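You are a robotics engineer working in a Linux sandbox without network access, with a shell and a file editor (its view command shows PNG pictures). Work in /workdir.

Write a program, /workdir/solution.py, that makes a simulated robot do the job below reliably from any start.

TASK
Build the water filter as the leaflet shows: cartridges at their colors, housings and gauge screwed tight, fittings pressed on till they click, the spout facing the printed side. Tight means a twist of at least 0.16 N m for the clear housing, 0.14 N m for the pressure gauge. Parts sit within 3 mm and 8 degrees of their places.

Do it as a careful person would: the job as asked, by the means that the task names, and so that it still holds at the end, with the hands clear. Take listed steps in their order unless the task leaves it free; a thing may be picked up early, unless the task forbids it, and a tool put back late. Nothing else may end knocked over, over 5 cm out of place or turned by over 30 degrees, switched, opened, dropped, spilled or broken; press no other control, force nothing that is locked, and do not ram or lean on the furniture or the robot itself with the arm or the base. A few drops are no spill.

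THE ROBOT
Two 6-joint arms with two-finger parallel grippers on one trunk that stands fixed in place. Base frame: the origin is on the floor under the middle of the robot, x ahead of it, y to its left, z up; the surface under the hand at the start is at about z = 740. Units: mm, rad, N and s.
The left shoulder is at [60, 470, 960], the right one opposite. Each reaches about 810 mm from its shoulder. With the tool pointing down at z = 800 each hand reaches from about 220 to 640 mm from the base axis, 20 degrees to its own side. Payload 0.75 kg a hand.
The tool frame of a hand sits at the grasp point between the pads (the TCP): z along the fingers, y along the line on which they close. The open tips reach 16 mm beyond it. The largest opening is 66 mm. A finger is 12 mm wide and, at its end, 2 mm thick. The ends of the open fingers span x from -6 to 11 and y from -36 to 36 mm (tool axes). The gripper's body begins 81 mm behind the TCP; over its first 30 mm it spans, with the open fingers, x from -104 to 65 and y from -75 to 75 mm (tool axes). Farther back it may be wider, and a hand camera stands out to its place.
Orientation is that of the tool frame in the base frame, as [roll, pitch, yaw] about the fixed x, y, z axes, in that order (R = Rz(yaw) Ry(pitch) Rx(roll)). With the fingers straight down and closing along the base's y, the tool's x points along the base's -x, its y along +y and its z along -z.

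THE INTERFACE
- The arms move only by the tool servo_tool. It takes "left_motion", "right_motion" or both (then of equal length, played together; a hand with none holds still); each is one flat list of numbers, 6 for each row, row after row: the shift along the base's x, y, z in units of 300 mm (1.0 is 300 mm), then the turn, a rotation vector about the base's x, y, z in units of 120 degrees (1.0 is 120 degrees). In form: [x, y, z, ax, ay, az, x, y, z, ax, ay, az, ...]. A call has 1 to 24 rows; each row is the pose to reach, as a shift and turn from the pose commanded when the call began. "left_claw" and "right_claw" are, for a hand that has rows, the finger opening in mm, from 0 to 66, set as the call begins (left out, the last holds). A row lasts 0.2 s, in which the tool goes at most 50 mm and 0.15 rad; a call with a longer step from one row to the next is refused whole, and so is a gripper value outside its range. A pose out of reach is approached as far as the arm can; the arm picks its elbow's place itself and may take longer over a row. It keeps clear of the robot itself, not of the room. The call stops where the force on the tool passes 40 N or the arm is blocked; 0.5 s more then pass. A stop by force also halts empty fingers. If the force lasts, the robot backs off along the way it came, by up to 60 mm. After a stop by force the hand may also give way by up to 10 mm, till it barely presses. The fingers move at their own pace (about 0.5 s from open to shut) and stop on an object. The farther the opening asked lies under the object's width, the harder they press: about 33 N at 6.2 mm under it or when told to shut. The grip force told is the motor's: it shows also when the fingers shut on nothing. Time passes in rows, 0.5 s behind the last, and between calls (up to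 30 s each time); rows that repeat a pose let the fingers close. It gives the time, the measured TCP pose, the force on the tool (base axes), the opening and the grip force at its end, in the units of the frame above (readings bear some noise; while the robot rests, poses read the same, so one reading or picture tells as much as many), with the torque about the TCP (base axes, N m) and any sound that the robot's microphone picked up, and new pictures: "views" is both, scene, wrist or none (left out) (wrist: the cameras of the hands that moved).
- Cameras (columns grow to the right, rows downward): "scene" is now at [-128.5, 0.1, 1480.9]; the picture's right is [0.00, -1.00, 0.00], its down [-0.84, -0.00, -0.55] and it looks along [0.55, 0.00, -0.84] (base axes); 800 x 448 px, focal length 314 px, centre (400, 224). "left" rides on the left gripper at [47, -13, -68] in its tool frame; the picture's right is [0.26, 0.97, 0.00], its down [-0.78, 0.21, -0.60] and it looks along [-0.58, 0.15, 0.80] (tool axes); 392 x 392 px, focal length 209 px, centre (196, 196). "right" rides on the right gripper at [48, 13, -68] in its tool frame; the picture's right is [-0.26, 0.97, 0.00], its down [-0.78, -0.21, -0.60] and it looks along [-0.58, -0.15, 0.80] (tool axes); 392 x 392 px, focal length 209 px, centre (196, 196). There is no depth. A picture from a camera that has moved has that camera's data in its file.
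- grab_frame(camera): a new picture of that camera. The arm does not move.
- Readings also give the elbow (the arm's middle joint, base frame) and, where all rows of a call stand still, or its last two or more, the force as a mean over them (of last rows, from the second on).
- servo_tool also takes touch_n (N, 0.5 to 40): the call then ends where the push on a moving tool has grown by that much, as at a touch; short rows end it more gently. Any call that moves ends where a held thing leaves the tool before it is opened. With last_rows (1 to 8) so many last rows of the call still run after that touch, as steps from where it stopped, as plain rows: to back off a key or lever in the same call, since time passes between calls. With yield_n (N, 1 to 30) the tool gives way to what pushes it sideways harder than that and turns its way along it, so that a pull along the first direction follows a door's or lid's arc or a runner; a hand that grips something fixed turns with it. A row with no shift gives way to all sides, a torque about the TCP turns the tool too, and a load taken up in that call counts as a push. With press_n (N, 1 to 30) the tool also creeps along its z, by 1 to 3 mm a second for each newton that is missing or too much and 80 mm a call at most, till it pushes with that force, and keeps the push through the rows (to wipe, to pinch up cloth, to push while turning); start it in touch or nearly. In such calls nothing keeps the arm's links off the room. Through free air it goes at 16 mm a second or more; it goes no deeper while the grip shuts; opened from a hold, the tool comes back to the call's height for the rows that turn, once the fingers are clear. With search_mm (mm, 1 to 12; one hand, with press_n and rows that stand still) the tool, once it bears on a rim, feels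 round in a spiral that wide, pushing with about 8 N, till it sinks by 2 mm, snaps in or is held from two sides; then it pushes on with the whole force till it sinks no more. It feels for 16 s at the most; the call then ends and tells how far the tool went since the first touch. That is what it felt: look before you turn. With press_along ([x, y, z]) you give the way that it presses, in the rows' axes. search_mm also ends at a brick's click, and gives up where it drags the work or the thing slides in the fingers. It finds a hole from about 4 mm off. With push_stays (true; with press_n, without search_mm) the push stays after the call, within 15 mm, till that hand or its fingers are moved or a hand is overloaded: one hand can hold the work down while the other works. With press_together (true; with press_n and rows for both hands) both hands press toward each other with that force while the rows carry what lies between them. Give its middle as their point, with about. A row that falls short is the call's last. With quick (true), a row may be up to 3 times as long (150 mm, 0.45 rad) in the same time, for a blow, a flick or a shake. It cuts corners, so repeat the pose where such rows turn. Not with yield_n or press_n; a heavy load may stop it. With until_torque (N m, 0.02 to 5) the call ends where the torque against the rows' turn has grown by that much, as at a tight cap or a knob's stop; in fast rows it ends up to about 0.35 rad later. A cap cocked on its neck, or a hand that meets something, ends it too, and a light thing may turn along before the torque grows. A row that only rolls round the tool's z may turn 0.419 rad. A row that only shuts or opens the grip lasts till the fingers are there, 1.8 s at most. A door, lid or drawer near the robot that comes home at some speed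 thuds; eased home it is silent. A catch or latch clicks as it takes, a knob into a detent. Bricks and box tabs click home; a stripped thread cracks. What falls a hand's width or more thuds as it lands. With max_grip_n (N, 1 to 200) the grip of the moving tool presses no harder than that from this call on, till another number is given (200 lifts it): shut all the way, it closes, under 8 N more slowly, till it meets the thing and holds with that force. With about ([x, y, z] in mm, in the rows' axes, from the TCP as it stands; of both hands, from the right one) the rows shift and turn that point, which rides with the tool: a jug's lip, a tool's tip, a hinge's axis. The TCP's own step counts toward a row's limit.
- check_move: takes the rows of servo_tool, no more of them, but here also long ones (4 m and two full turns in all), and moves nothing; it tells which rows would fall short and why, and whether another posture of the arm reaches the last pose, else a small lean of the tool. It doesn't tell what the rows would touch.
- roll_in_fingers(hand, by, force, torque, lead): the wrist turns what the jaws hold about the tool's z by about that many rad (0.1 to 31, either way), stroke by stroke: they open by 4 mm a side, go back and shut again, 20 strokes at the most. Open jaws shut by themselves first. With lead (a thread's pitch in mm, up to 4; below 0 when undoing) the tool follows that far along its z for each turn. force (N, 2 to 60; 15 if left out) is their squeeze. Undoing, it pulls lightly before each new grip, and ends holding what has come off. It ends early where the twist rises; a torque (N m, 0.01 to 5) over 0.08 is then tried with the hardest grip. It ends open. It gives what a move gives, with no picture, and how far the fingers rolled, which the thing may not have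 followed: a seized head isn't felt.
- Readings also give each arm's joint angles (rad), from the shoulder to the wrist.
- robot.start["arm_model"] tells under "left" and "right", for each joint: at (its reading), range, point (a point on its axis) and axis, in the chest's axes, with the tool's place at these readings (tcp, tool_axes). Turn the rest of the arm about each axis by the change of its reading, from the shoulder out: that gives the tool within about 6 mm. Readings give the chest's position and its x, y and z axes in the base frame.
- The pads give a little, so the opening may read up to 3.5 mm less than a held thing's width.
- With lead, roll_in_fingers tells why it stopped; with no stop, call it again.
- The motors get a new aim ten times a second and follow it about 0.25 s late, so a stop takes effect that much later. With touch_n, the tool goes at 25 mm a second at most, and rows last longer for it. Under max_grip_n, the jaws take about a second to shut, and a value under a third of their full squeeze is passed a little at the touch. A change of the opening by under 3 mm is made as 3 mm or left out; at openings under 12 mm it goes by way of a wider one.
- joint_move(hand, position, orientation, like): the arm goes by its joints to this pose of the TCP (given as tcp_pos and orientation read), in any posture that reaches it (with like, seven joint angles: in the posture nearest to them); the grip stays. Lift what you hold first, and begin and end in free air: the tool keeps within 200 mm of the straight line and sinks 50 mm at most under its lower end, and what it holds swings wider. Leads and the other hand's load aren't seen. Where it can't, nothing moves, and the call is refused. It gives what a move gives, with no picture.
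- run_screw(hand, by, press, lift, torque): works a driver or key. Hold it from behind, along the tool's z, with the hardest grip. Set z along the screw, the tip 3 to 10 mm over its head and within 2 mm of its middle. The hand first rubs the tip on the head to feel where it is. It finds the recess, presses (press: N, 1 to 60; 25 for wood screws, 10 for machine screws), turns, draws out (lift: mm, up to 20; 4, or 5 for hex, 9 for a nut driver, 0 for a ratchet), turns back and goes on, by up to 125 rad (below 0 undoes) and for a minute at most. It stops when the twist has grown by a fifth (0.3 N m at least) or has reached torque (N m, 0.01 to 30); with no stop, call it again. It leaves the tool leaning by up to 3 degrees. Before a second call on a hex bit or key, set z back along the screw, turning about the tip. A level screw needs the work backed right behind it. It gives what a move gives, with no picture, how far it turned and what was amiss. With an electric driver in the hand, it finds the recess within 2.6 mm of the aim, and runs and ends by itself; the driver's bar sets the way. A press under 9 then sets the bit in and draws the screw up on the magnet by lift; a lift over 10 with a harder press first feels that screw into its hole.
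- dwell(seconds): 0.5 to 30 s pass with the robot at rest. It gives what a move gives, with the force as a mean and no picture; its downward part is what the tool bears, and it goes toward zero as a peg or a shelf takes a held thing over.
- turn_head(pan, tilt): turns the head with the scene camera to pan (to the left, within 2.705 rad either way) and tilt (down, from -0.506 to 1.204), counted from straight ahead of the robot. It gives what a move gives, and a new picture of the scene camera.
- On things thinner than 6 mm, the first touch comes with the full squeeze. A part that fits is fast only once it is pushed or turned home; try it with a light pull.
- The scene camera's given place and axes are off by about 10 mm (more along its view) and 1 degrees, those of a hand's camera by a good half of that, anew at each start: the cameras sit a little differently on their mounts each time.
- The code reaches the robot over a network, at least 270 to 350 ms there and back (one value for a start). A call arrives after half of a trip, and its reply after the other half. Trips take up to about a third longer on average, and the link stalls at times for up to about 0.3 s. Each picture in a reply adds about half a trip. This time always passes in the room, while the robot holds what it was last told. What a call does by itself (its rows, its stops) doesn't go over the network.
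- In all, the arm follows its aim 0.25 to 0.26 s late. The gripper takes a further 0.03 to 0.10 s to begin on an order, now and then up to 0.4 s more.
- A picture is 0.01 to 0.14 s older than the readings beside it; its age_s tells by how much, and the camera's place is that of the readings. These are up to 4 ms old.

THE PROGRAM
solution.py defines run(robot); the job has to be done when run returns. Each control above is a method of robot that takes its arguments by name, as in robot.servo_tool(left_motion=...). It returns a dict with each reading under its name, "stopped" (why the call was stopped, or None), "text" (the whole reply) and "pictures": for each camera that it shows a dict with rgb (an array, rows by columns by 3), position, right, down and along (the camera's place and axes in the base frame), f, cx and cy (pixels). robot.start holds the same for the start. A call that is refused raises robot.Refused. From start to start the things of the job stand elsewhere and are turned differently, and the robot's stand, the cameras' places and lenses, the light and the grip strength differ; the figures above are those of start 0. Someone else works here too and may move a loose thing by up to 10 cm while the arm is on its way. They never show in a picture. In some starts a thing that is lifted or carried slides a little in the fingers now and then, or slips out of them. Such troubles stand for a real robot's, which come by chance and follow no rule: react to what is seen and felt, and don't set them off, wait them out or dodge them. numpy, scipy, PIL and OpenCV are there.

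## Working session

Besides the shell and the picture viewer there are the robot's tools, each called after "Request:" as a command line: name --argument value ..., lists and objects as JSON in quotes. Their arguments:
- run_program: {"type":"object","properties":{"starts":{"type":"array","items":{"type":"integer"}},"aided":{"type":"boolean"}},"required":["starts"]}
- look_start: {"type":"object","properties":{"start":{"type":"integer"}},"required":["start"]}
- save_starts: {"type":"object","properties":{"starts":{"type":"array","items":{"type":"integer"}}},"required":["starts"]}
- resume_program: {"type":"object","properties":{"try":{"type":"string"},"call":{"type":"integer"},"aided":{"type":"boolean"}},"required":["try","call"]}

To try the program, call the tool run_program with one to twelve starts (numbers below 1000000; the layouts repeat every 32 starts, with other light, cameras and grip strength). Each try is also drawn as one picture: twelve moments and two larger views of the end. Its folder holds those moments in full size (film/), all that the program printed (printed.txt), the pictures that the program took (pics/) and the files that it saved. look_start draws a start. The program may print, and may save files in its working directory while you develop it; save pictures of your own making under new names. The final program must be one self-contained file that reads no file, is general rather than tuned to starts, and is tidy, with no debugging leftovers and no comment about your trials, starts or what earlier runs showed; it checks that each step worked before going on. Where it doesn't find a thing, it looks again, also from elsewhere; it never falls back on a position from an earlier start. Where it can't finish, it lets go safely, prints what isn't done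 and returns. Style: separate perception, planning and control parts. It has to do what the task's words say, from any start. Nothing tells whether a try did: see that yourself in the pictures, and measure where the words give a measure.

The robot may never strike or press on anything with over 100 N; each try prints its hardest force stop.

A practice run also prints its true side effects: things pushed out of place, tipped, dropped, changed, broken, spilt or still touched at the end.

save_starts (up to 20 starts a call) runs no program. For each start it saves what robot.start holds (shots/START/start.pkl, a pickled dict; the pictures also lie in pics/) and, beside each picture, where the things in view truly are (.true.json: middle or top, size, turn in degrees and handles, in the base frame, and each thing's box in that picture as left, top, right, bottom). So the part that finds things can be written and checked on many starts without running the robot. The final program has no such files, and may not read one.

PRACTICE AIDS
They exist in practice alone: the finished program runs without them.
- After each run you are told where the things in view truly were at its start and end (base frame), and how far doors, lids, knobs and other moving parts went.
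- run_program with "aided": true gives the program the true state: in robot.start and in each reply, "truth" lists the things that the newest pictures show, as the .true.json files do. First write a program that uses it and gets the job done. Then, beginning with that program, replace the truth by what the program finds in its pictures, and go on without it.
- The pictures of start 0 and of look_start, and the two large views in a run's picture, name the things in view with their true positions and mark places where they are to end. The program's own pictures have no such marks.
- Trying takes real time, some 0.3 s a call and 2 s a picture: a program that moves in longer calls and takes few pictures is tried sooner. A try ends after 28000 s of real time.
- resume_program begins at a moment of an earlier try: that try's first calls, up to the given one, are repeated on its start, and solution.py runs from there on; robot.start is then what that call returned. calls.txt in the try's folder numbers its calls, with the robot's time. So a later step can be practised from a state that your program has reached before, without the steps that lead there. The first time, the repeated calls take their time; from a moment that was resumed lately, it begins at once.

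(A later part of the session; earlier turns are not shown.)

Request:
run_program --starts '[73,81,91,92,93,66,88,89,90,94,95,86]' --aided true

```text
start 73: the program ran to its end; ended at 3206 s after 1681 calls; force stops 0; side effects: none; picture: runs/047_start73/film.png
truly, at the start (base frame, mm): filter base middle [502.0, -12.0, 775.0], turned -176.0 degrees; rubber seal middle [534.0, 296.0, 744.0], turned -33.0 degrees; white cartridge middle [458.0, 320.0, 785.0], turned -48.0 degrees; blue centering cap middle [651.0, 146.0, 748.0], turned -126.0 degrees; rubber seal middle [380.0, 410.0, 744.0], turned 7.0 degrees; black cartridge middle [676.0, 314.0, 785.0], turned -109.0 degrees; blue centering cap middle [753.0, 391.0, 748.0], turned 50.0 degrees; rubber seal middle [643.0, 402.0, 744.0], turned -138.0 degrees; orange cartridge middle [521.0, 171.0, 785.0], turned -18.0 degrees; blue centering cap middle [426.0, 153.0, 748.0], turned 59.0 degrees; inlet elbow middle [690.0, -185.0, 749.0], turned 83.0 degrees; red port cap middle [464.0, -318.0, 749.0], turned 10.0 degrees; green flow knob middle [429.0, -149.0, 751.0], turned 135.0 degrees; pressure gauge middle [408.0, -284.0, 756.0], turned -50.0 degrees; clear housing middle [556.0, -214.0, 768.0], turned 24.0 degrees; clear housing middle [574.0, -311.0, 768.0], turned 3.0 degrees
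truly, at the end (base frame, mm): filter base middle [394.0, 130.0, 775.0], turned 91.0 degrees; white cartridge middle [368.0, 42.0, 834.0], turned -82.0 degrees; black cartridge middle [366.0, 130.0, 834.0], turned -143.0 degrees; orange cartridge middle [364.0, 218.0, 834.0], turned -30.0 degrees; inlet elbow middle [443.0, -1.0, 781.0], turned 99.0 degrees; red port cap middle [438.0, 131.0, 776.0], turned 103.0 degrees; green flow knob middle [437.0, 193.0, 777.0], turned 17.0 degrees; pressure gauge middle [440.0, 69.0, 782.0], turned 132.0 degrees; clear housing middle [369.0, 42.0, 832.0], turned -41.0 degrees; clear housing middle [366.0, 130.0, 832.0], turned 29.0 degrees; clear housing middle [364.0, 217.0, 832.0], turned 15.0 degrees; chrome spout middle [453.0, 256.0, 833.0], turned 93.0 degrees
Mishap: stopped in row 4 (left hand): the held thing left the tool; the commanded pose is now the measured one
Mishap: stopped in row 7 (left hand): the held thing left the tool; the commanded pose is now the measured one
The filter is built.

start 81: the program ran to its end; ended at 2891 s after 1536 calls; force stops 0; side effects: none; picture: runs/047_start81/film.png
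truly, at the start (base frame, mm): filter base middle [486.0, 169.0, 775.0], turned 85.0 degrees; rubber seal middle [641.0, 440.0, 744.0], turned -105.0 degrees; white cartridge middle [382.0, 465.0, 785.0], turned 75.0 degrees; blue centering cap middle [334.0, 263.0, 748.0], turned 12.0 degrees; rubber seal middle [363.0, 332.0, 744.0], turned -168.0 degrees; black cartridge middle [703.0, 510.0, 785.0], turned -88.0 degrees; blue centering cap middle [627.0, 349.0, 748.0], turned 101.0 degrees; rubber seal middle [303.0, 365.0, 744.0], turned 108.0 degrees; orange cartridge middle [546.0, 377.0, 785.0], turned -66.0 degrees; blue centering cap middle [517.0, 495.0, 748.0], turned 171.0 degrees; inlet elbow middle [637.0, 192.0, 749.0], turned -86.0 degrees; red port cap middle [321.0, -150.0, 749.0], turned -113.0 degrees; green flow knob middle [423.0, -361.0, 751.0], turned -123.0 degrees; pressure gauge middle [406.0, -74.0, 756.0], turned -180.0 degrees; clear housing middle [517.0, -82.0, 768.0], turned -13.0 degrees; clear housing middle [679.0, -118.0, 768.0], turned 70.0 degrees
truly, at the end (base frame, mm): filter base middle [443.0, 201.0, 775.0], turned 65.0 degrees; white cartridge middle [380.0, 134.0, 834.0], turned 35.0 degrees; black cartridge middle [418.0, 214.0, 834.0], turned 69.0 degrees; orange cartridge middle [454.0, 293.0, 834.0], turned -75.0 degrees; inlet elbow middle [427.0, 62.0, 781.0], turned 65.0 degrees; red port cap middle [483.0, 183.0, 776.0], turned -169.0 degrees; green flow knob middle [509.0, 239.0, 777.0], turned -44.0 degrees; pressure gauge middle [457.0, 126.0, 782.0], turned -175.0 degrees; clear housing middle [455.0, 293.0, 832.0], turned -40.0 degrees; clear housing middle [418.0, 213.0, 832.0], turned 33.0 degrees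; clear housing middle [380.0, 133.0, 832.0], turned 156.0 degrees; chrome spout middle [552.0, 289.0, 833.0], turned 70.0 degrees
Mishap: the inlet elbow is not where it was
Mishap: stopped in row 5 (left hand): the held thing left the tool; the commanded pose is now the measured one
Mishap: stopped in row 7 (right hand): the held thing left the tool; the commanded pose is now the measured one
The filter is built.

start 91: the program ran to its end; ended at 2859 s after 1552 calls; force stops 1, the hardest at 40 N; side effects: none; picture: runs/047_start91/film.png
truly, at the start (base frame, mm): filter base middle [587.0, 48.0, 775.0], turned 100.0 degrees; rubber seal middle [376.0, 177.0, 744.0], turned 31.0 degrees; white cartridge middle [640.0, 387.0, 785.0], turned 84.0 degrees; blue centering cap middle [383.0, 99.0, 748.0], turned 70.0 degrees; rubber seal middle [385.0, 267.0, 744.0], turned -160.0 degrees; black cartridge middle [729.0, 476.0, 785.0], turned 162.0 degrees; blue centering cap middle [558.0, 291.0, 748.0], turned -111.0 degrees; rubber seal middle [572.0, 523.0, 744.0], turned -92.0 degrees; orange cartridge middle [665.0, 296.0, 785.0], turned -41.0 degrees; blue centering cap middle [455.0, 404.0, 748.0], turned -68.0 degrees; inlet elbow middle [327.0, 11.0, 749.0], turned 23.0 degrees; red port cap middle [451.0, -40.0, 749.0], turned -117.0 degrees; green flow knob middle [393.0, 0.0, 751.0], turned 25.0 degrees; pressure gauge middle [368.0, -257.0, 756.0], turned 30.0 degrees; clear housing middle [541.0, -192.0, 805.0], turned -104.0 degrees; clear housing middle [687.0, -281.0, 768.0], turned 56.0 degrees
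truly, at the end (base frame, mm): filter base middle [486.0, 303.0, 775.0], turned 89.0 degrees; white cartridge middle [457.0, 215.0, 834.0], turned 53.0 degrees; black cartridge middle [459.0, 303.0, 834.0], turned 176.0 degrees; orange cartridge middle [459.0, 391.0, 834.0], turned 153.0 degrees; inlet elbow middle [528.0, 169.0, 781.0], turned 90.0 degrees; red port cap middle [530.0, 302.0, 776.0], turned -58.0 degrees; green flow knob middle [531.0, 364.0, 777.0], turned 69.0 degrees; pressure gauge middle [529.0, 240.0, 782.0], turned 89.0 degrees; clear housing middle [457.0, 215.0, 832.0], turned -45.0 degrees; clear housing middle [460.0, 391.0, 832.0], turned -76.0 degrees; clear housing middle [458.0, 303.0, 832.0], turned 73.0 degrees; chrome spout middle [550.0, 426.0, 833.0], turned 91.0 degrees
Mishap: the inlet elbow is not where it was
Mishap: the inlet elbow is not where it was
Mishap: the clear housing is not where it was
Could not draw back: stopped in row 4 (right hand): the force on the tool passed its limit at 40 N (the readings are from after the stop); the commanded pose is now the measured one
Mishap: the clear housing is not where it was
The filter is built.

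start 92: the program ran to its end; ended at 3042 s after 1694 calls; force stops 0; side effects: none; picture: runs/047_start92/film.png
truly, at the start (base frame, mm): filter base middle [453.0, -36.0, 775.0], turned -165.0 degrees; rubber seal middle [374.0, 283.0, 744.0], turned -102.0 degrees; white cartridge middle [451.0, 247.0, 785.0], turned -162.0 degrees; blue centering cap middle [657.0, 388.0, 748.0], turned 161.0 degrees; black cartridge middle [516.0, 374.0, 785.0], turned -132.0 degrees; blue centering cap middle [468.0, 122.0, 748.0], turned 78.0 degrees; rubber seal middle [343.0, 440.0, 744.0], turned -105.0 degrees; orange cartridge middle [570.0, 203.0, 785.0], turned -18.0 degrees; blue centering cap middle [626.0, 311.0, 748.0], turned 87.0 degrees; inlet elbow middle [627.0, -390.0, 749.0], turned -9.0 degrees; red port cap middle [450.0, -341.0, 749.0], turned -87.0 degrees; green flow knob middle [479.0, -187.0, 751.0], turned -2.0 degrees; pressure gauge middle [621.0, -303.0, 756.0], turned -38.0 degrees; clear housing middle [662.0, -219.0, 768.0], turned -9.0 degrees; clear housing middle [515.0, -294.0, 768.0], turned 90.0 degrees; clear housing middle [755.0, -425.0, 768.0], turned -140.0 degrees
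truly, at the end (base frame, mm): filter base middle [340.0, 39.0, 775.0], turned 90.0 degrees; white cartridge middle [311.0, -49.0, 834.0], turned 168.0 degrees; black cartridge middle [311.0, 39.0, 834.0], turned -176.0 degrees; orange cartridge middle [311.0, 127.0, 834.0], turned -48.0 degrees; inlet elbow middle [383.0, -93.0, 781.0], turned 88.0 degrees; red port cap middle [384.0, 39.0, 776.0], turned -41.0 degrees; green flow knob middle [383.0, 101.0, 777.0], turned 178.0 degrees; pressure gauge middle [384.0, -23.0, 782.0], turned -7.0 degrees; clear housing middle [311.0, 127.0, 832.0], turned 9.0 degrees; clear housing middle [312.0, 39.0, 832.0], turned -105.0 degrees; clear housing middle [312.0, -49.0, 832.0], turned -14.0 degrees; chrome spout middle [401.0, 164.0, 833.0], turned 93.0 degrees
Mishap: the rubber seal of stage 3 does not go on
The filter is built.

start 93: the program ran to its end; ended at 2778 s after 1594 calls; force stops 0; side effects: none; picture: runs/047_start93/film.png
truly, at the start (base frame, mm): filter base middle [496.0, 24.0, 775.0], turned 107.0 degrees; rubber seal middle [236.0, 290.0, 744.0], turned -5.0 degrees; white cartridge middle [654.0, 239.0, 785.0], turned 87.0 degrees; blue centering cap middle [317.0, 20.0, 748.0], turned -5.0 degrees; rubber seal middle [440.0, 242.0, 744.0], turned 11.0 degrees; black cartridge middle [503.0, 416.0, 785.0], turned -80.0 degrees; blue centering cap middle [291.0, 88.0, 748.0], turned 0.0 degrees; rubber seal middle [379.0, 287.0, 744.0], turned 36.0 degrees; orange cartridge middle [528.0, 237.0, 785.0], turned -114.0 degrees; blue centering cap middle [302.0, 189.0, 748.0], turned -76.0 degrees; inlet elbow middle [430.0, -206.0, 749.0], turned -31.0 degrees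; red port cap middle [345.0, -129.0, 749.0], turned -66.0 degrees; green flow knob middle [363.0, -325.0, 751.0], turned -116.0 degrees; pressure gauge middle [303.0, -255.0, 756.0], turned 113.0 degrees; clear housing middle [542.0, -217.0, 768.0], turned 58.0 degrees; clear housing middle [593.0, -369.0, 768.0], turned -87.0 degrees
truly, at the end (base frame, mm): filter base middle [394.0, 47.0, 775.0], turned 70.0 degrees; white cartridge middle [338.0, -26.0, 834.0], turned 38.0 degrees; black cartridge middle [367.0, 56.0, 834.0], turned -129.0 degrees; orange cartridge middle [398.0, 139.0, 834.0], turned -126.0 degrees; inlet elbow middle [390.0, -93.0, 781.0], turned 69.0 degrees; red port cap middle [436.0, 32.0, 776.0], turned -101.0 degrees; green flow knob middle [457.0, 90.0, 777.0], turned 149.0 degrees; pressure gauge middle [414.0, -27.0, 782.0], turned 135.0 degrees; clear housing middle [398.0, 139.0, 832.0], turned -114.0 degrees; clear housing middle [368.0, 56.0, 832.0], turned -142.0 degrees; clear housing middle [338.0, -26.0, 832.0], turned 22.0 degrees; chrome spout middle [495.0, 143.0, 833.0], turned 72.0 degrees
Mishap: stopped in row 18 (right hand): the held thing left the tool; the commanded pose is now the measured one
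The filter is built.

start 66: the program ran to its end; ended at 3283 s after 1897 calls; force stops 0; side effects: none; picture: runs/047_start66/film.png
truly, at the start (base frame, mm): filter base middle [483.0, 32.0, 775.0], turned -11.0 degrees; rubber seal middle [337.0, 189.0, 744.0], turned 138.0 degrees; white cartridge middle [437.0, 535.0, 785.0], turned 54.0 degrees; blue centering cap middle [479.0, 275.0, 748.0], turned 50.0 degrees; rubber seal middle [399.0, 189.0, 744.0], turned 178.0 degrees; black cartridge middle [661.0, 556.0, 785.0], turned -9.0 degrees; blue centering cap middle [363.0, 299.0, 748.0], turned 68.0 degrees; rubber seal middle [547.0, 668.0, 744.0], turned 33.0 degrees; orange cartridge middle [619.0, 349.0, 785.0], turned 136.0 degrees; blue centering cap middle [323.0, 569.0, 748.0], turned -141.0 degrees; inlet elbow middle [459.0, 207.0, 749.0], turned -16.0 degrees; red port cap middle [292.0, -270.0, 749.0], turned -154.0 degrees; green flow knob middle [323.0, -192.0, 751.0], turned -170.0 degrees; pressure gauge middle [435.0, -111.0, 756.0], turned -16.0 degrees; clear housing middle [706.0, -150.0, 768.0], turned 137.0 degrees; clear housing middle [545.0, -154.0, 768.0], turned -75.0 degrees
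truly, at the end (base frame, mm): filter base middle [393.0, 50.0, 775.0], turned 63.0 degrees; white cartridge middle [327.0, -15.0, 834.0], turned -76.0 degrees; black cartridge middle [368.0, 64.0, 834.0], turned -67.0 degrees; orange cartridge middle [408.0, 142.0, 834.0], turned 108.0 degrees; inlet elbow middle [371.0, -88.0, 781.0], turned 62.0 degrees; red port cap middle [432.0, 30.0, 776.0], turned 59.0 degrees; green flow knob middle [460.0, 85.0, 777.0], turned 88.0 degrees; clear housing middle [408.0, 141.0, 832.0], turned -87.0 degrees; clear housing middle [327.0, -15.0, 832.0], turned -39.0 degrees; clear housing middle [368.0, 63.0, 832.0], turned -117.0 degrees; chrome spout middle [505.0, 133.0, 833.0], turned 64.0 degrees
The filter is built.

start 88: the program ran to its end; ended at 2850 s after 1648 calls; force stops 0; side effects: none; picture: runs/047_start88/film.png
truly, at the start (base frame, mm): filter base middle [378.0, 1.0, 775.0], turned 143.0 degrees; rubber seal middle [324.0, 274.0, 744.0], turned -154.0 degrees; white cartridge middle [665.0, 283.0, 785.0], turned 177.0 degrees; blue centering cap middle [595.0, -65.0, 748.0], turned 99.0 degrees; rubber seal middle [315.0, 196.0, 744.0], turned -123.0 degrees; black cartridge middle [486.0, 367.0, 785.0], turned 119.0 degrees; blue centering cap middle [283.0, 339.0, 748.0], turned -13.0 degrees; rubber seal middle [615.0, 498.0, 744.0], turned -75.0 degrees; orange cartridge middle [396.0, 280.0, 785.0], turned 111.0 degrees; blue centering cap middle [330.0, 450.0, 748.0], turned -23.0 degrees; inlet elbow middle [386.0, -216.0, 749.0], turned 172.0 degrees; red port cap middle [290.0, -335.0, 749.0], turned 175.0 degrees; green flow knob middle [464.0, -447.0, 751.0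], turned -102.0 degrees; pressure gauge middle [439.0, -322.0, 756.0], turned 104.0 degrees; clear housing middle [520.0, -211.0, 768.0], turned -164.0 degrees; clear housing middle [562.0, -303.0, 768.0], turned 164.0 degrees
truly, at the end (base frame, mm): filter base middle [357.0, 7.0, 775.0], turned 70.0 degrees; white cartridge middle [301.0, -66.0, 834.0], turned 127.0 degrees; black cartridge middle [331.0, 16.0, 834.0], turned 86.0 degrees; orange cartridge middle [361.0, 100.0, 834.0], turned 89.0 degrees; inlet elbow middle [353.0, -133.0, 781.0], turned 70.0 degrees; red port cap middle [398.0, -8.0, 776.0], turned -144.0 degrees; green flow knob middle [420.0, 50.0, 777.0], turned 148.0 degrees; pressure gauge middle [377.0, -66.0, 782.0], turned 129.0 degrees; clear housing middle [300.0, -66.0, 832.0], turned 168.0 degrees; clear housing middle [331.0, 17.0, 832.0], turned -21.0 degrees; clear housing middle [361.0, 99.0, 832.0], turned -109.0 degrees; chrome spout middle [458.0, 103.0, 833.0], turned 73.0 degrees
Mishap: stopped in row 3 (left hand): the held thing left the tool; the commanded pose is now the measured one
Mishap: the rubber seal of stage 3 does not sit well
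Mishap: the clear housing is not where it was
The filter is built.

start 89: the program ran to its end; ended at 2846 s after 1564 calls; force stops 0; side effects: none; picture: runs/047_start89/film.png
truly, at the start (base frame, mm): filter base middle [378.0, 88.0, 775.0], turned -28.0 degrees; rubber seal middle [448.0, 262.0, 744.0], turned 35.0 degrees; white cartridge middle [434.0, 363.0, 785.0], turned 43.0 degrees; blue centering cap middle [309.0, 267.0, 748.0], turned -113.0 degrees; rubber seal middle [360.0, 516.0, 744.0], turned 79.0 degrees; black cartridge middle [569.0, 390.0, 785.0], turned 132.0 degrees; blue centering cap middle [352.0, 445.0, 748.0], turned -159.0 degrees; rubber seal middle [300.0, 344.0, 744.0], turned 74.0 degrees; orange cartridge middle [512.0, 277.0, 785.0], turned -146.0 degrees; blue centering cap middle [627.0, 476.0, 748.0], turned -94.0 degrees; inlet elbow middle [446.0, -116.0, 749.0], turned -60.0 degrees; red port cap middle [292.0, -74.0, 749.0], turned 158.0 degrees; green flow knob middle [349.0, -150.0, 751.0], turned -164.0 degrees; pressure gauge middle [480.0, -253.0, 756.0], turned -112.0 degrees; clear housing middle [652.0, -178.0, 768.0], turned -4.0 degrees; clear housing middle [663.0, -307.0, 768.0], turned 137.0 degrees
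truly, at the end (base frame, mm): filter base middle [354.0, 59.0, 775.0], turned 60.0 degrees; white cartridge middle [285.0, -3.0, 834.0], turned -2.0 degrees; black cartridge middle [329.0, 74.0, 834.0], turned 81.0 degrees; orange cartridge middle [374.0, 150.0, 834.0], turned -179.0 degrees; inlet elbow middle [325.0, -77.0, 781.0], turned 59.0 degrees; red port cap middle [392.0, 37.0, 776.0], turned -143.0 degrees; green flow knob middle [423.0, 90.0, 777.0], turned 32.0 degrees; pressure gauge middle [361.0, -16.0, 782.0], turned -93.0 degrees; clear housing middle [374.0, 149.0, 832.0], turned 11.0 degrees; clear housing middle [330.0, 73.0, 832.0], turned -153.0 degrees; clear housing middle [285.0, -2.0, 832.0], turned 44.0 degrees; chrome spout middle [470.0, 135.0, 833.0], turned 61.0 degrees
The filter is built.

start 90: the program ran to its end; ended at 2682 s after 1505 calls; force stops 0; side effects: none; picture: runs/047_start90/film.png
truly, at the start (base frame, mm): filter base middle [540.0, -39.0, 775.0], turned 97.0 degrees; rubber seal middle [314.0, 323.0, 744.0], turned -40.0 degrees; white cartridge middle [637.0, 181.0, 785.0], turned -160.0 degrees; blue centering cap middle [427.0, 194.0, 748.0], turned 141.0 degrees; rubber seal middle [578.0, 264.0, 744.0], turned -153.0 degrees; black cartridge middle [504.0, 356.0, 785.0], turned 125.0 degrees; blue centering cap middle [281.0, -34.0, 748.0], turned 40.0 degrees; rubber seal middle [409.0, -43.0, 744.0], turned 110.0 degrees; orange cartridge middle [564.0, 204.0, 785.0], turned -17.0 degrees; blue centering cap middle [423.0, 281.0, 748.0], turned 41.0 degrees; inlet elbow middle [396.0, -182.0, 749.0], turned 11.0 degrees; red port cap middle [635.0, -384.0, 749.0],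 turned 89.0 degrees; green flow knob middle [298.0, -282.0, 751.0], turned -29.0 degrees; pressure gauge middle [473.0, -417.0, 756.0], turned -102.0 degrees; clear housing middle [473.0, -274.0, 768.0], turned 177.0 degrees; clear housing middle [640.0, -303.0, 805.0], turned -82.0 degrees
truly, at the end (base frame, mm): filter base middle [337.0, -27.0, 775.0], turned 89.0 degrees; white cartridge middle [308.0, -115.0, 834.0], turned 167.0 degrees; black cartridge middle [309.0, -26.0, 834.0], turned 62.0 degrees; orange cartridge middle [311.0, 62.0, 834.0], turned -48.0 degrees; inlet elbow middle [378.0, -161.0, 781.0], turned 88.0 degrees; red port cap middle [381.0, -28.0, 776.0], turned 87.0 degrees; green flow knob middle [382.0, 34.0, 777.0], turned 120.0 degrees; pressure gauge middle [380.0, -90.0, 782.0], turned -87.0 degrees; clear housing middle [309.0, -26.0, 832.0], turned 135.0 degrees; clear housing middle [307.0, -114.0, 832.0], turned -53.0 degrees; clear housing middle [311.0, 62.0, 832.0], turned 174.0 degrees; chrome spout middle [402.0, 96.0, 833.0], turned 89.0 degrees
The filter is built.

start 94: the program ran to its end; ended at 3306 s after 1771 calls; force stops 0; side effects: none; picture: runs/047_start94/film.png
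truly, at the start (base frame, mm): filter base middle [542.0, -45.0, 775.0], turned -92.0 degrees; rubber seal middle [309.0, 210.0, 744.0], turned 24.0 degrees; white cartridge middle [555.0, 203.0, 785.0], turned -13.0 degrees; blue centering cap middle [382.0, -53.0, 748.0], turned -167.0 degrees; rubber seal middle [647.0, 424.0, 744.0], turned 64.0 degrees; black cartridge middle [623.0, 279.0, 785.0], turned -8.0 degrees; blue centering cap middle [518.0, 301.0, 748.0], turned 105.0 degrees; rubber seal middle [659.0, 203.0, 744.0], turned 47.0 degrees; orange cartridge middle [403.0, 118.0, 785.0], turned 171.0 degrees; blue centering cap middle [372.0, 285.0, 748.0], turned -135.0 degrees; inlet elbow middle [429.0, -155.0, 749.0], turned -133.0 degrees; red port cap middle [305.0, -82.0, 749.0], turned -140.0 degrees; green flow knob middle [320.0, -376.0, 751.0], turned 61.0 degrees; pressure gauge middle [321.0, -285.0, 756.0], turned 92.0 degrees; clear housing middle [506.0, -282.0, 768.0], turned 97.0 degrees; clear housing middle [504.0, -417.0, 768.0], turned 13.0 degrees
truly, at the end (base frame, mm): filter base middle [453.0, 251.0, 775.0], turned -88.0 degrees; white cartridge middle [477.0, 341.0, 834.0], turned 5.0 degrees; black cartridge middle [481.0, 253.0, 834.0], turned -20.0 degrees; orange cartridge middle [485.0, 165.0, 834.0], turned -171.0 degrees; inlet elbow middle [404.0, 382.0, 781.0], turned -87.0 degrees; red port cap middle [409.0, 250.0, 776.0], turned -105.0 degrees; green flow knob middle [412.0, 188.0, 777.0], turned 138.0 degrees; pressure gauge middle [407.0, 312.0, 782.0], turned 140.0 degrees; clear housing middle [478.0, 340.0, 832.0], turned 3.0 degrees; clear housing middle [485.0, 165.0, 832.0], turned -12.0 degrees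; clear housing middle [481.0, 253.0, 832.0], turned -13.0 degrees; chrome spout middle [397.0, 124.0, 833.0], turned -86.0 degrees
Mishap: the rubber seal of stage 2 does not sit well
Mishap: the rubber seal of stage 2 does not go on
The filter is built.

start 95: the program ran to its end; ended at 3079 s after 1674 calls; force stops 0; side effects: none; picture: runs/047_start95/film.png
truly, at the start (base frame, mm): filter base middle [472.0, 178.0, 775.0], turned -96.0 degrees; rubber seal middle [501.0, 537.0, 744.0], turned -122.0 degrees; white cartridge middle [608.0, 433.0, 785.0], turned -149.0 degrees; blue centering cap middle [327.0, 341.0, 748.0], turned 131.0 degrees; rubber seal middle [281.0, 205.0, 744.0], turned 74.0 degrees; black cartridge middle [305.0, 508.0, 785.0], turned 108.0 degrees; blue centering cap middle [279.0, 589.0, 748.0], turned 135.0 degrees; rubber seal middle [478.0, 481.0, 744.0], turned -27.0 degrees; orange cartridge middle [499.0, 399.0, 785.0], turned -5.0 degrees; blue centering cap middle [239.0, 350.0, 748.0], turned 103.0 degrees; inlet elbow middle [336.0, 38.0, 749.0], turned 107.0 degrees; red port cap middle [365.0, -145.0, 749.0], turned 24.0 degrees; green flow knob middle [390.0, -88.0, 751.0], turned 144.0 degrees; pressure gauge middle [307.0, -94.0, 756.0], turned -38.0 degrees; clear housing middle [524.0, -23.0, 768.0], turned 143.0 degrees; clear housing middle [580.0, -168.0, 768.0], turned -14.0 degrees
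truly, at the end (base frame, mm): filter base middle [450.0, 202.0, 775.0], turned -98.0 degrees; white cartridge middle [490.0, 285.0, 834.0], turned -171.0 degrees; black cartridge middle [477.0, 198.0, 834.0], turned 55.0 degrees; orange cartridge middle [465.0, 111.0, 834.0], turned -87.0 degrees; inlet elbow middle [425.0, 340.0, 781.0], turned -98.0 degrees; red port cap middle [406.0, 208.0, 776.0], turned 1.0 degrees; green flow knob middle [397.0, 147.0, 777.0], turned 122.0 degrees; pressure gauge middle [415.0, 269.0, 782.0], turned -179.0 degrees; clear housing middle [477.0, 198.0, 832.0], turned -154.0 degrees; clear housing middle [465.0, 111.0, 832.0], turned -53.0 degrees; clear housing middle [490.0, 285.0, 832.0], turned 7.0 degrees; chrome spout middle [371.0, 88.0, 833.0], turned -100.0 degrees
Mishap: the rubber seal of stage 2 does not sit well
Mishap: the rubber seal of stage 2 does not sit well
Mishap: the rubber seal has turned too far in the fingers
The filter is built.

start 86: the program ran to its end; ended at 2818 s after 1525 calls; force stops 0; side effects: none; picture: runs/047_start86/film.png
truly, at the start (base frame, mm): filter base middle [462.0, 1.0, 775.0], turned -91.0 degrees; rubber seal middle [271.0, 51.0, 744.0], turned -179.0 degrees; white cartridge middle [415.0, 279.0, 785.0], turned 134.0 degrees; blue centering cap middle [467.0, 464.0, 748.0], turned 158.0 degrees; rubber seal middle [335.0, 107.0, 744.0], turned -79.0 degrees; black cartridge middle [532.0, 353.0, 785.0], turned 24.0 degrees; blue centering cap middle [294.0, 175.0, 748.0], turned 91.0 degrees; rubber seal middle [258.0, 240.0, 744.0], turned -37.0 degrees; orange cartridge middle [375.0, 207.0, 785.0], turned 28.0 degrees; blue centering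 cap middle [516.0, 279.0, 748.0], turned 151.0 degrees; inlet elbow middle [415.0, -439.0, 749.0], turned 50.0 degrees; red port cap middle [340.0, -309.0, 749.0], turned 107.0 degrees; green flow knob middle [323.0, -108.0, 751.0], turned -123.0 degrees; pressure gauge middle [455.0, -288.0, 756.0], turned 52.0 degrees; clear housing middle [599.0, -219.0, 768.0], turned 168.0 degrees; clear housing middle [638.0, -353.0, 768.0], turned 148.0 degrees
truly, at the end (base frame, mm): filter base middle [422.0, 236.0, 775.0], turned -84.0 degrees; white cartridge middle [440.0, 327.0, 834.0], turned 141.0 degrees; black cartridge middle [449.0, 239.0, 834.0], turned -11.0 degrees; orange cartridge middle [460.0, 151.0, 834.0], turned 14.0 degrees; inlet elbow middle [364.0, 363.0, 781.0], turned -83.0 degrees; red port cap middle [379.0, 231.0, 776.0], turned 159.0 degrees; green flow knob middle [385.0, 169.0, 777.0], turned -148.0 degrees; pressure gauge middle [372.0, 292.0, 782.0], turned 122.0 degrees; clear housing middle [440.0, 326.0, 832.0], turned 15.0 degrees; clear housing middle [450.0, 239.0, 832.0], turned -7.0 degrees; clear housing middle [460.0, 151.0, 832.0], turned -8.0 degrees; chrome spout middle [374.0, 106.0, 833.0], turned -85.0 degrees
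The filter is built.
```

```bash
cd /workdir && ls src && ls runs | tail -15 && grep -n elbow runs/047_start73/t.txt | head -40
```

```text
00_geometry.py
10_models.py
12_parts.py
20_view.py
22_calibration.py
24_world.py
30_space.py
32_planner.py
40_control.py
50_job.py
046_start84
046_start87
046_start91
047_start66
047_start73
047_start81
047_start86
047_start88
047_start89
047_start90
047_start91
047_start92
047_start93
047_start94
047_start95
12:    refine p13 inlet elbow r25 ok share 1.00 n46 [ 691.8 -171.2] rest 2 est-true [ 2.4 10.   1.6] tilt 91/90 Tyaw -101
59:STEP inlet elbow    [221 p31 675s]
62:    refine p33 inlet elbow r2 ok share 0.96 n52 [ 691.  -171.8] rest 2 est-true [ 2.9 10.6  1.6] tilt 91/90 Tyaw -8
69:STEP inlet elbow    [247 p35 724s]
71:    refine p37 inlet elbow r2 ok share 1.00 n94 [ 690.7 -172. ] rest 2 est-true [ 2.6 10.4  1.6] tilt 91/90 Tyaw -8
72:  pick inlet elbow right cost 12.0 grasp 176 w 38.4 lean 40>40 to [ 347.5 -223. ] rest 2 [254 p37 750s]
73:    refine p38 inlet elbow r5 ok share 1.00 n96 [ 690.6 -171.6] rest 2 est-true [ 2.5 10.8  1.6] tilt 91/90 Tyaw -8
76:    held p39 inlet elbow share 0.86 n115 [-0.2  0.5  0.2  0.2 -0.9 -0.6] est-true [-7.2 -3.4  0.3] tilt 89/90 Tyaw 120
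78:STEP inlet elbow    [273 p39 784s]
80:    refine p41 inlet elbow r5 ok share 1.00 n92 [ 341.1 -209.8] rest 2 est-true [-6.8 -3.6  1.6] tilt 91/90 Tyaw 119
82:  pick inlet elbow right cost 5.7 grasp 72 w 38.4 lean 40>50 to [ 325. -600.] rest 0 [279 p41 801s]
83:    refine p42 inlet elbow r5 ok share 1.00 n97 [ 341.  -209.7] rest 2 est-true [-6.8 -3.5  1.6] tilt 91/90 Tyaw 119
86:    held p43 inlet elbow share 0.62 n73 [-0.   1.1  0.3  0.1  0.4 -0.3] est-true [-6.2 -1.7  0.5] tilt 1/0 Tyaw 108
88:STEP inlet elbow    [298 p43 836s]
90:    refine p45 inlet elbow r5 FAIL share 0.00 n0 [ 325.4 -600.5] rest 0 notruth
91:    refine p45 inlet elbow r60 ok share 0.98 n60 [ 384.4 -559.7] rest 0 est-true [-4.6 -2.3 -0.1] tilt 0/0 Tyaw 112
93:  pick inlet elbow right cost 0.5 grasp 6 w 21.2 lean 10>10 to [438.5   9.7] rest None [304 p45 848s]
94:    refine p46 inlet elbow r5 ok share 0.99 n79 [ 383.7 -560.3] rest 0 est-true [-5.3 -2.9 -0.1] tilt 0/0 Tyaw 112
98:    held p47 inlet elbow share 1.00 n41 [ 0.5 -0.1  0.1 -0.1  0.1 -0.1] est-true [-1.2  8.4 -0.5] tilt 1/0 Tyaw 9
102:    held p48 inlet elbow share 0.73 n24 [  9.5  -0.    1.7  -0.1 -22.4   0.1] est-true [-1.4  5.1 -0.5] tilt 4/23 Tyaw 9
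105:STEP inlet elbow part   [339 p48 900s]
107:    measure p49 inlet elbow ok share 0.79 n64 [ 0.1  0.1  0.3 -0.1 -0.3  7. ] est-true [-1.2  8.3  0.2] tilt 0/0 Tyaw 8
```

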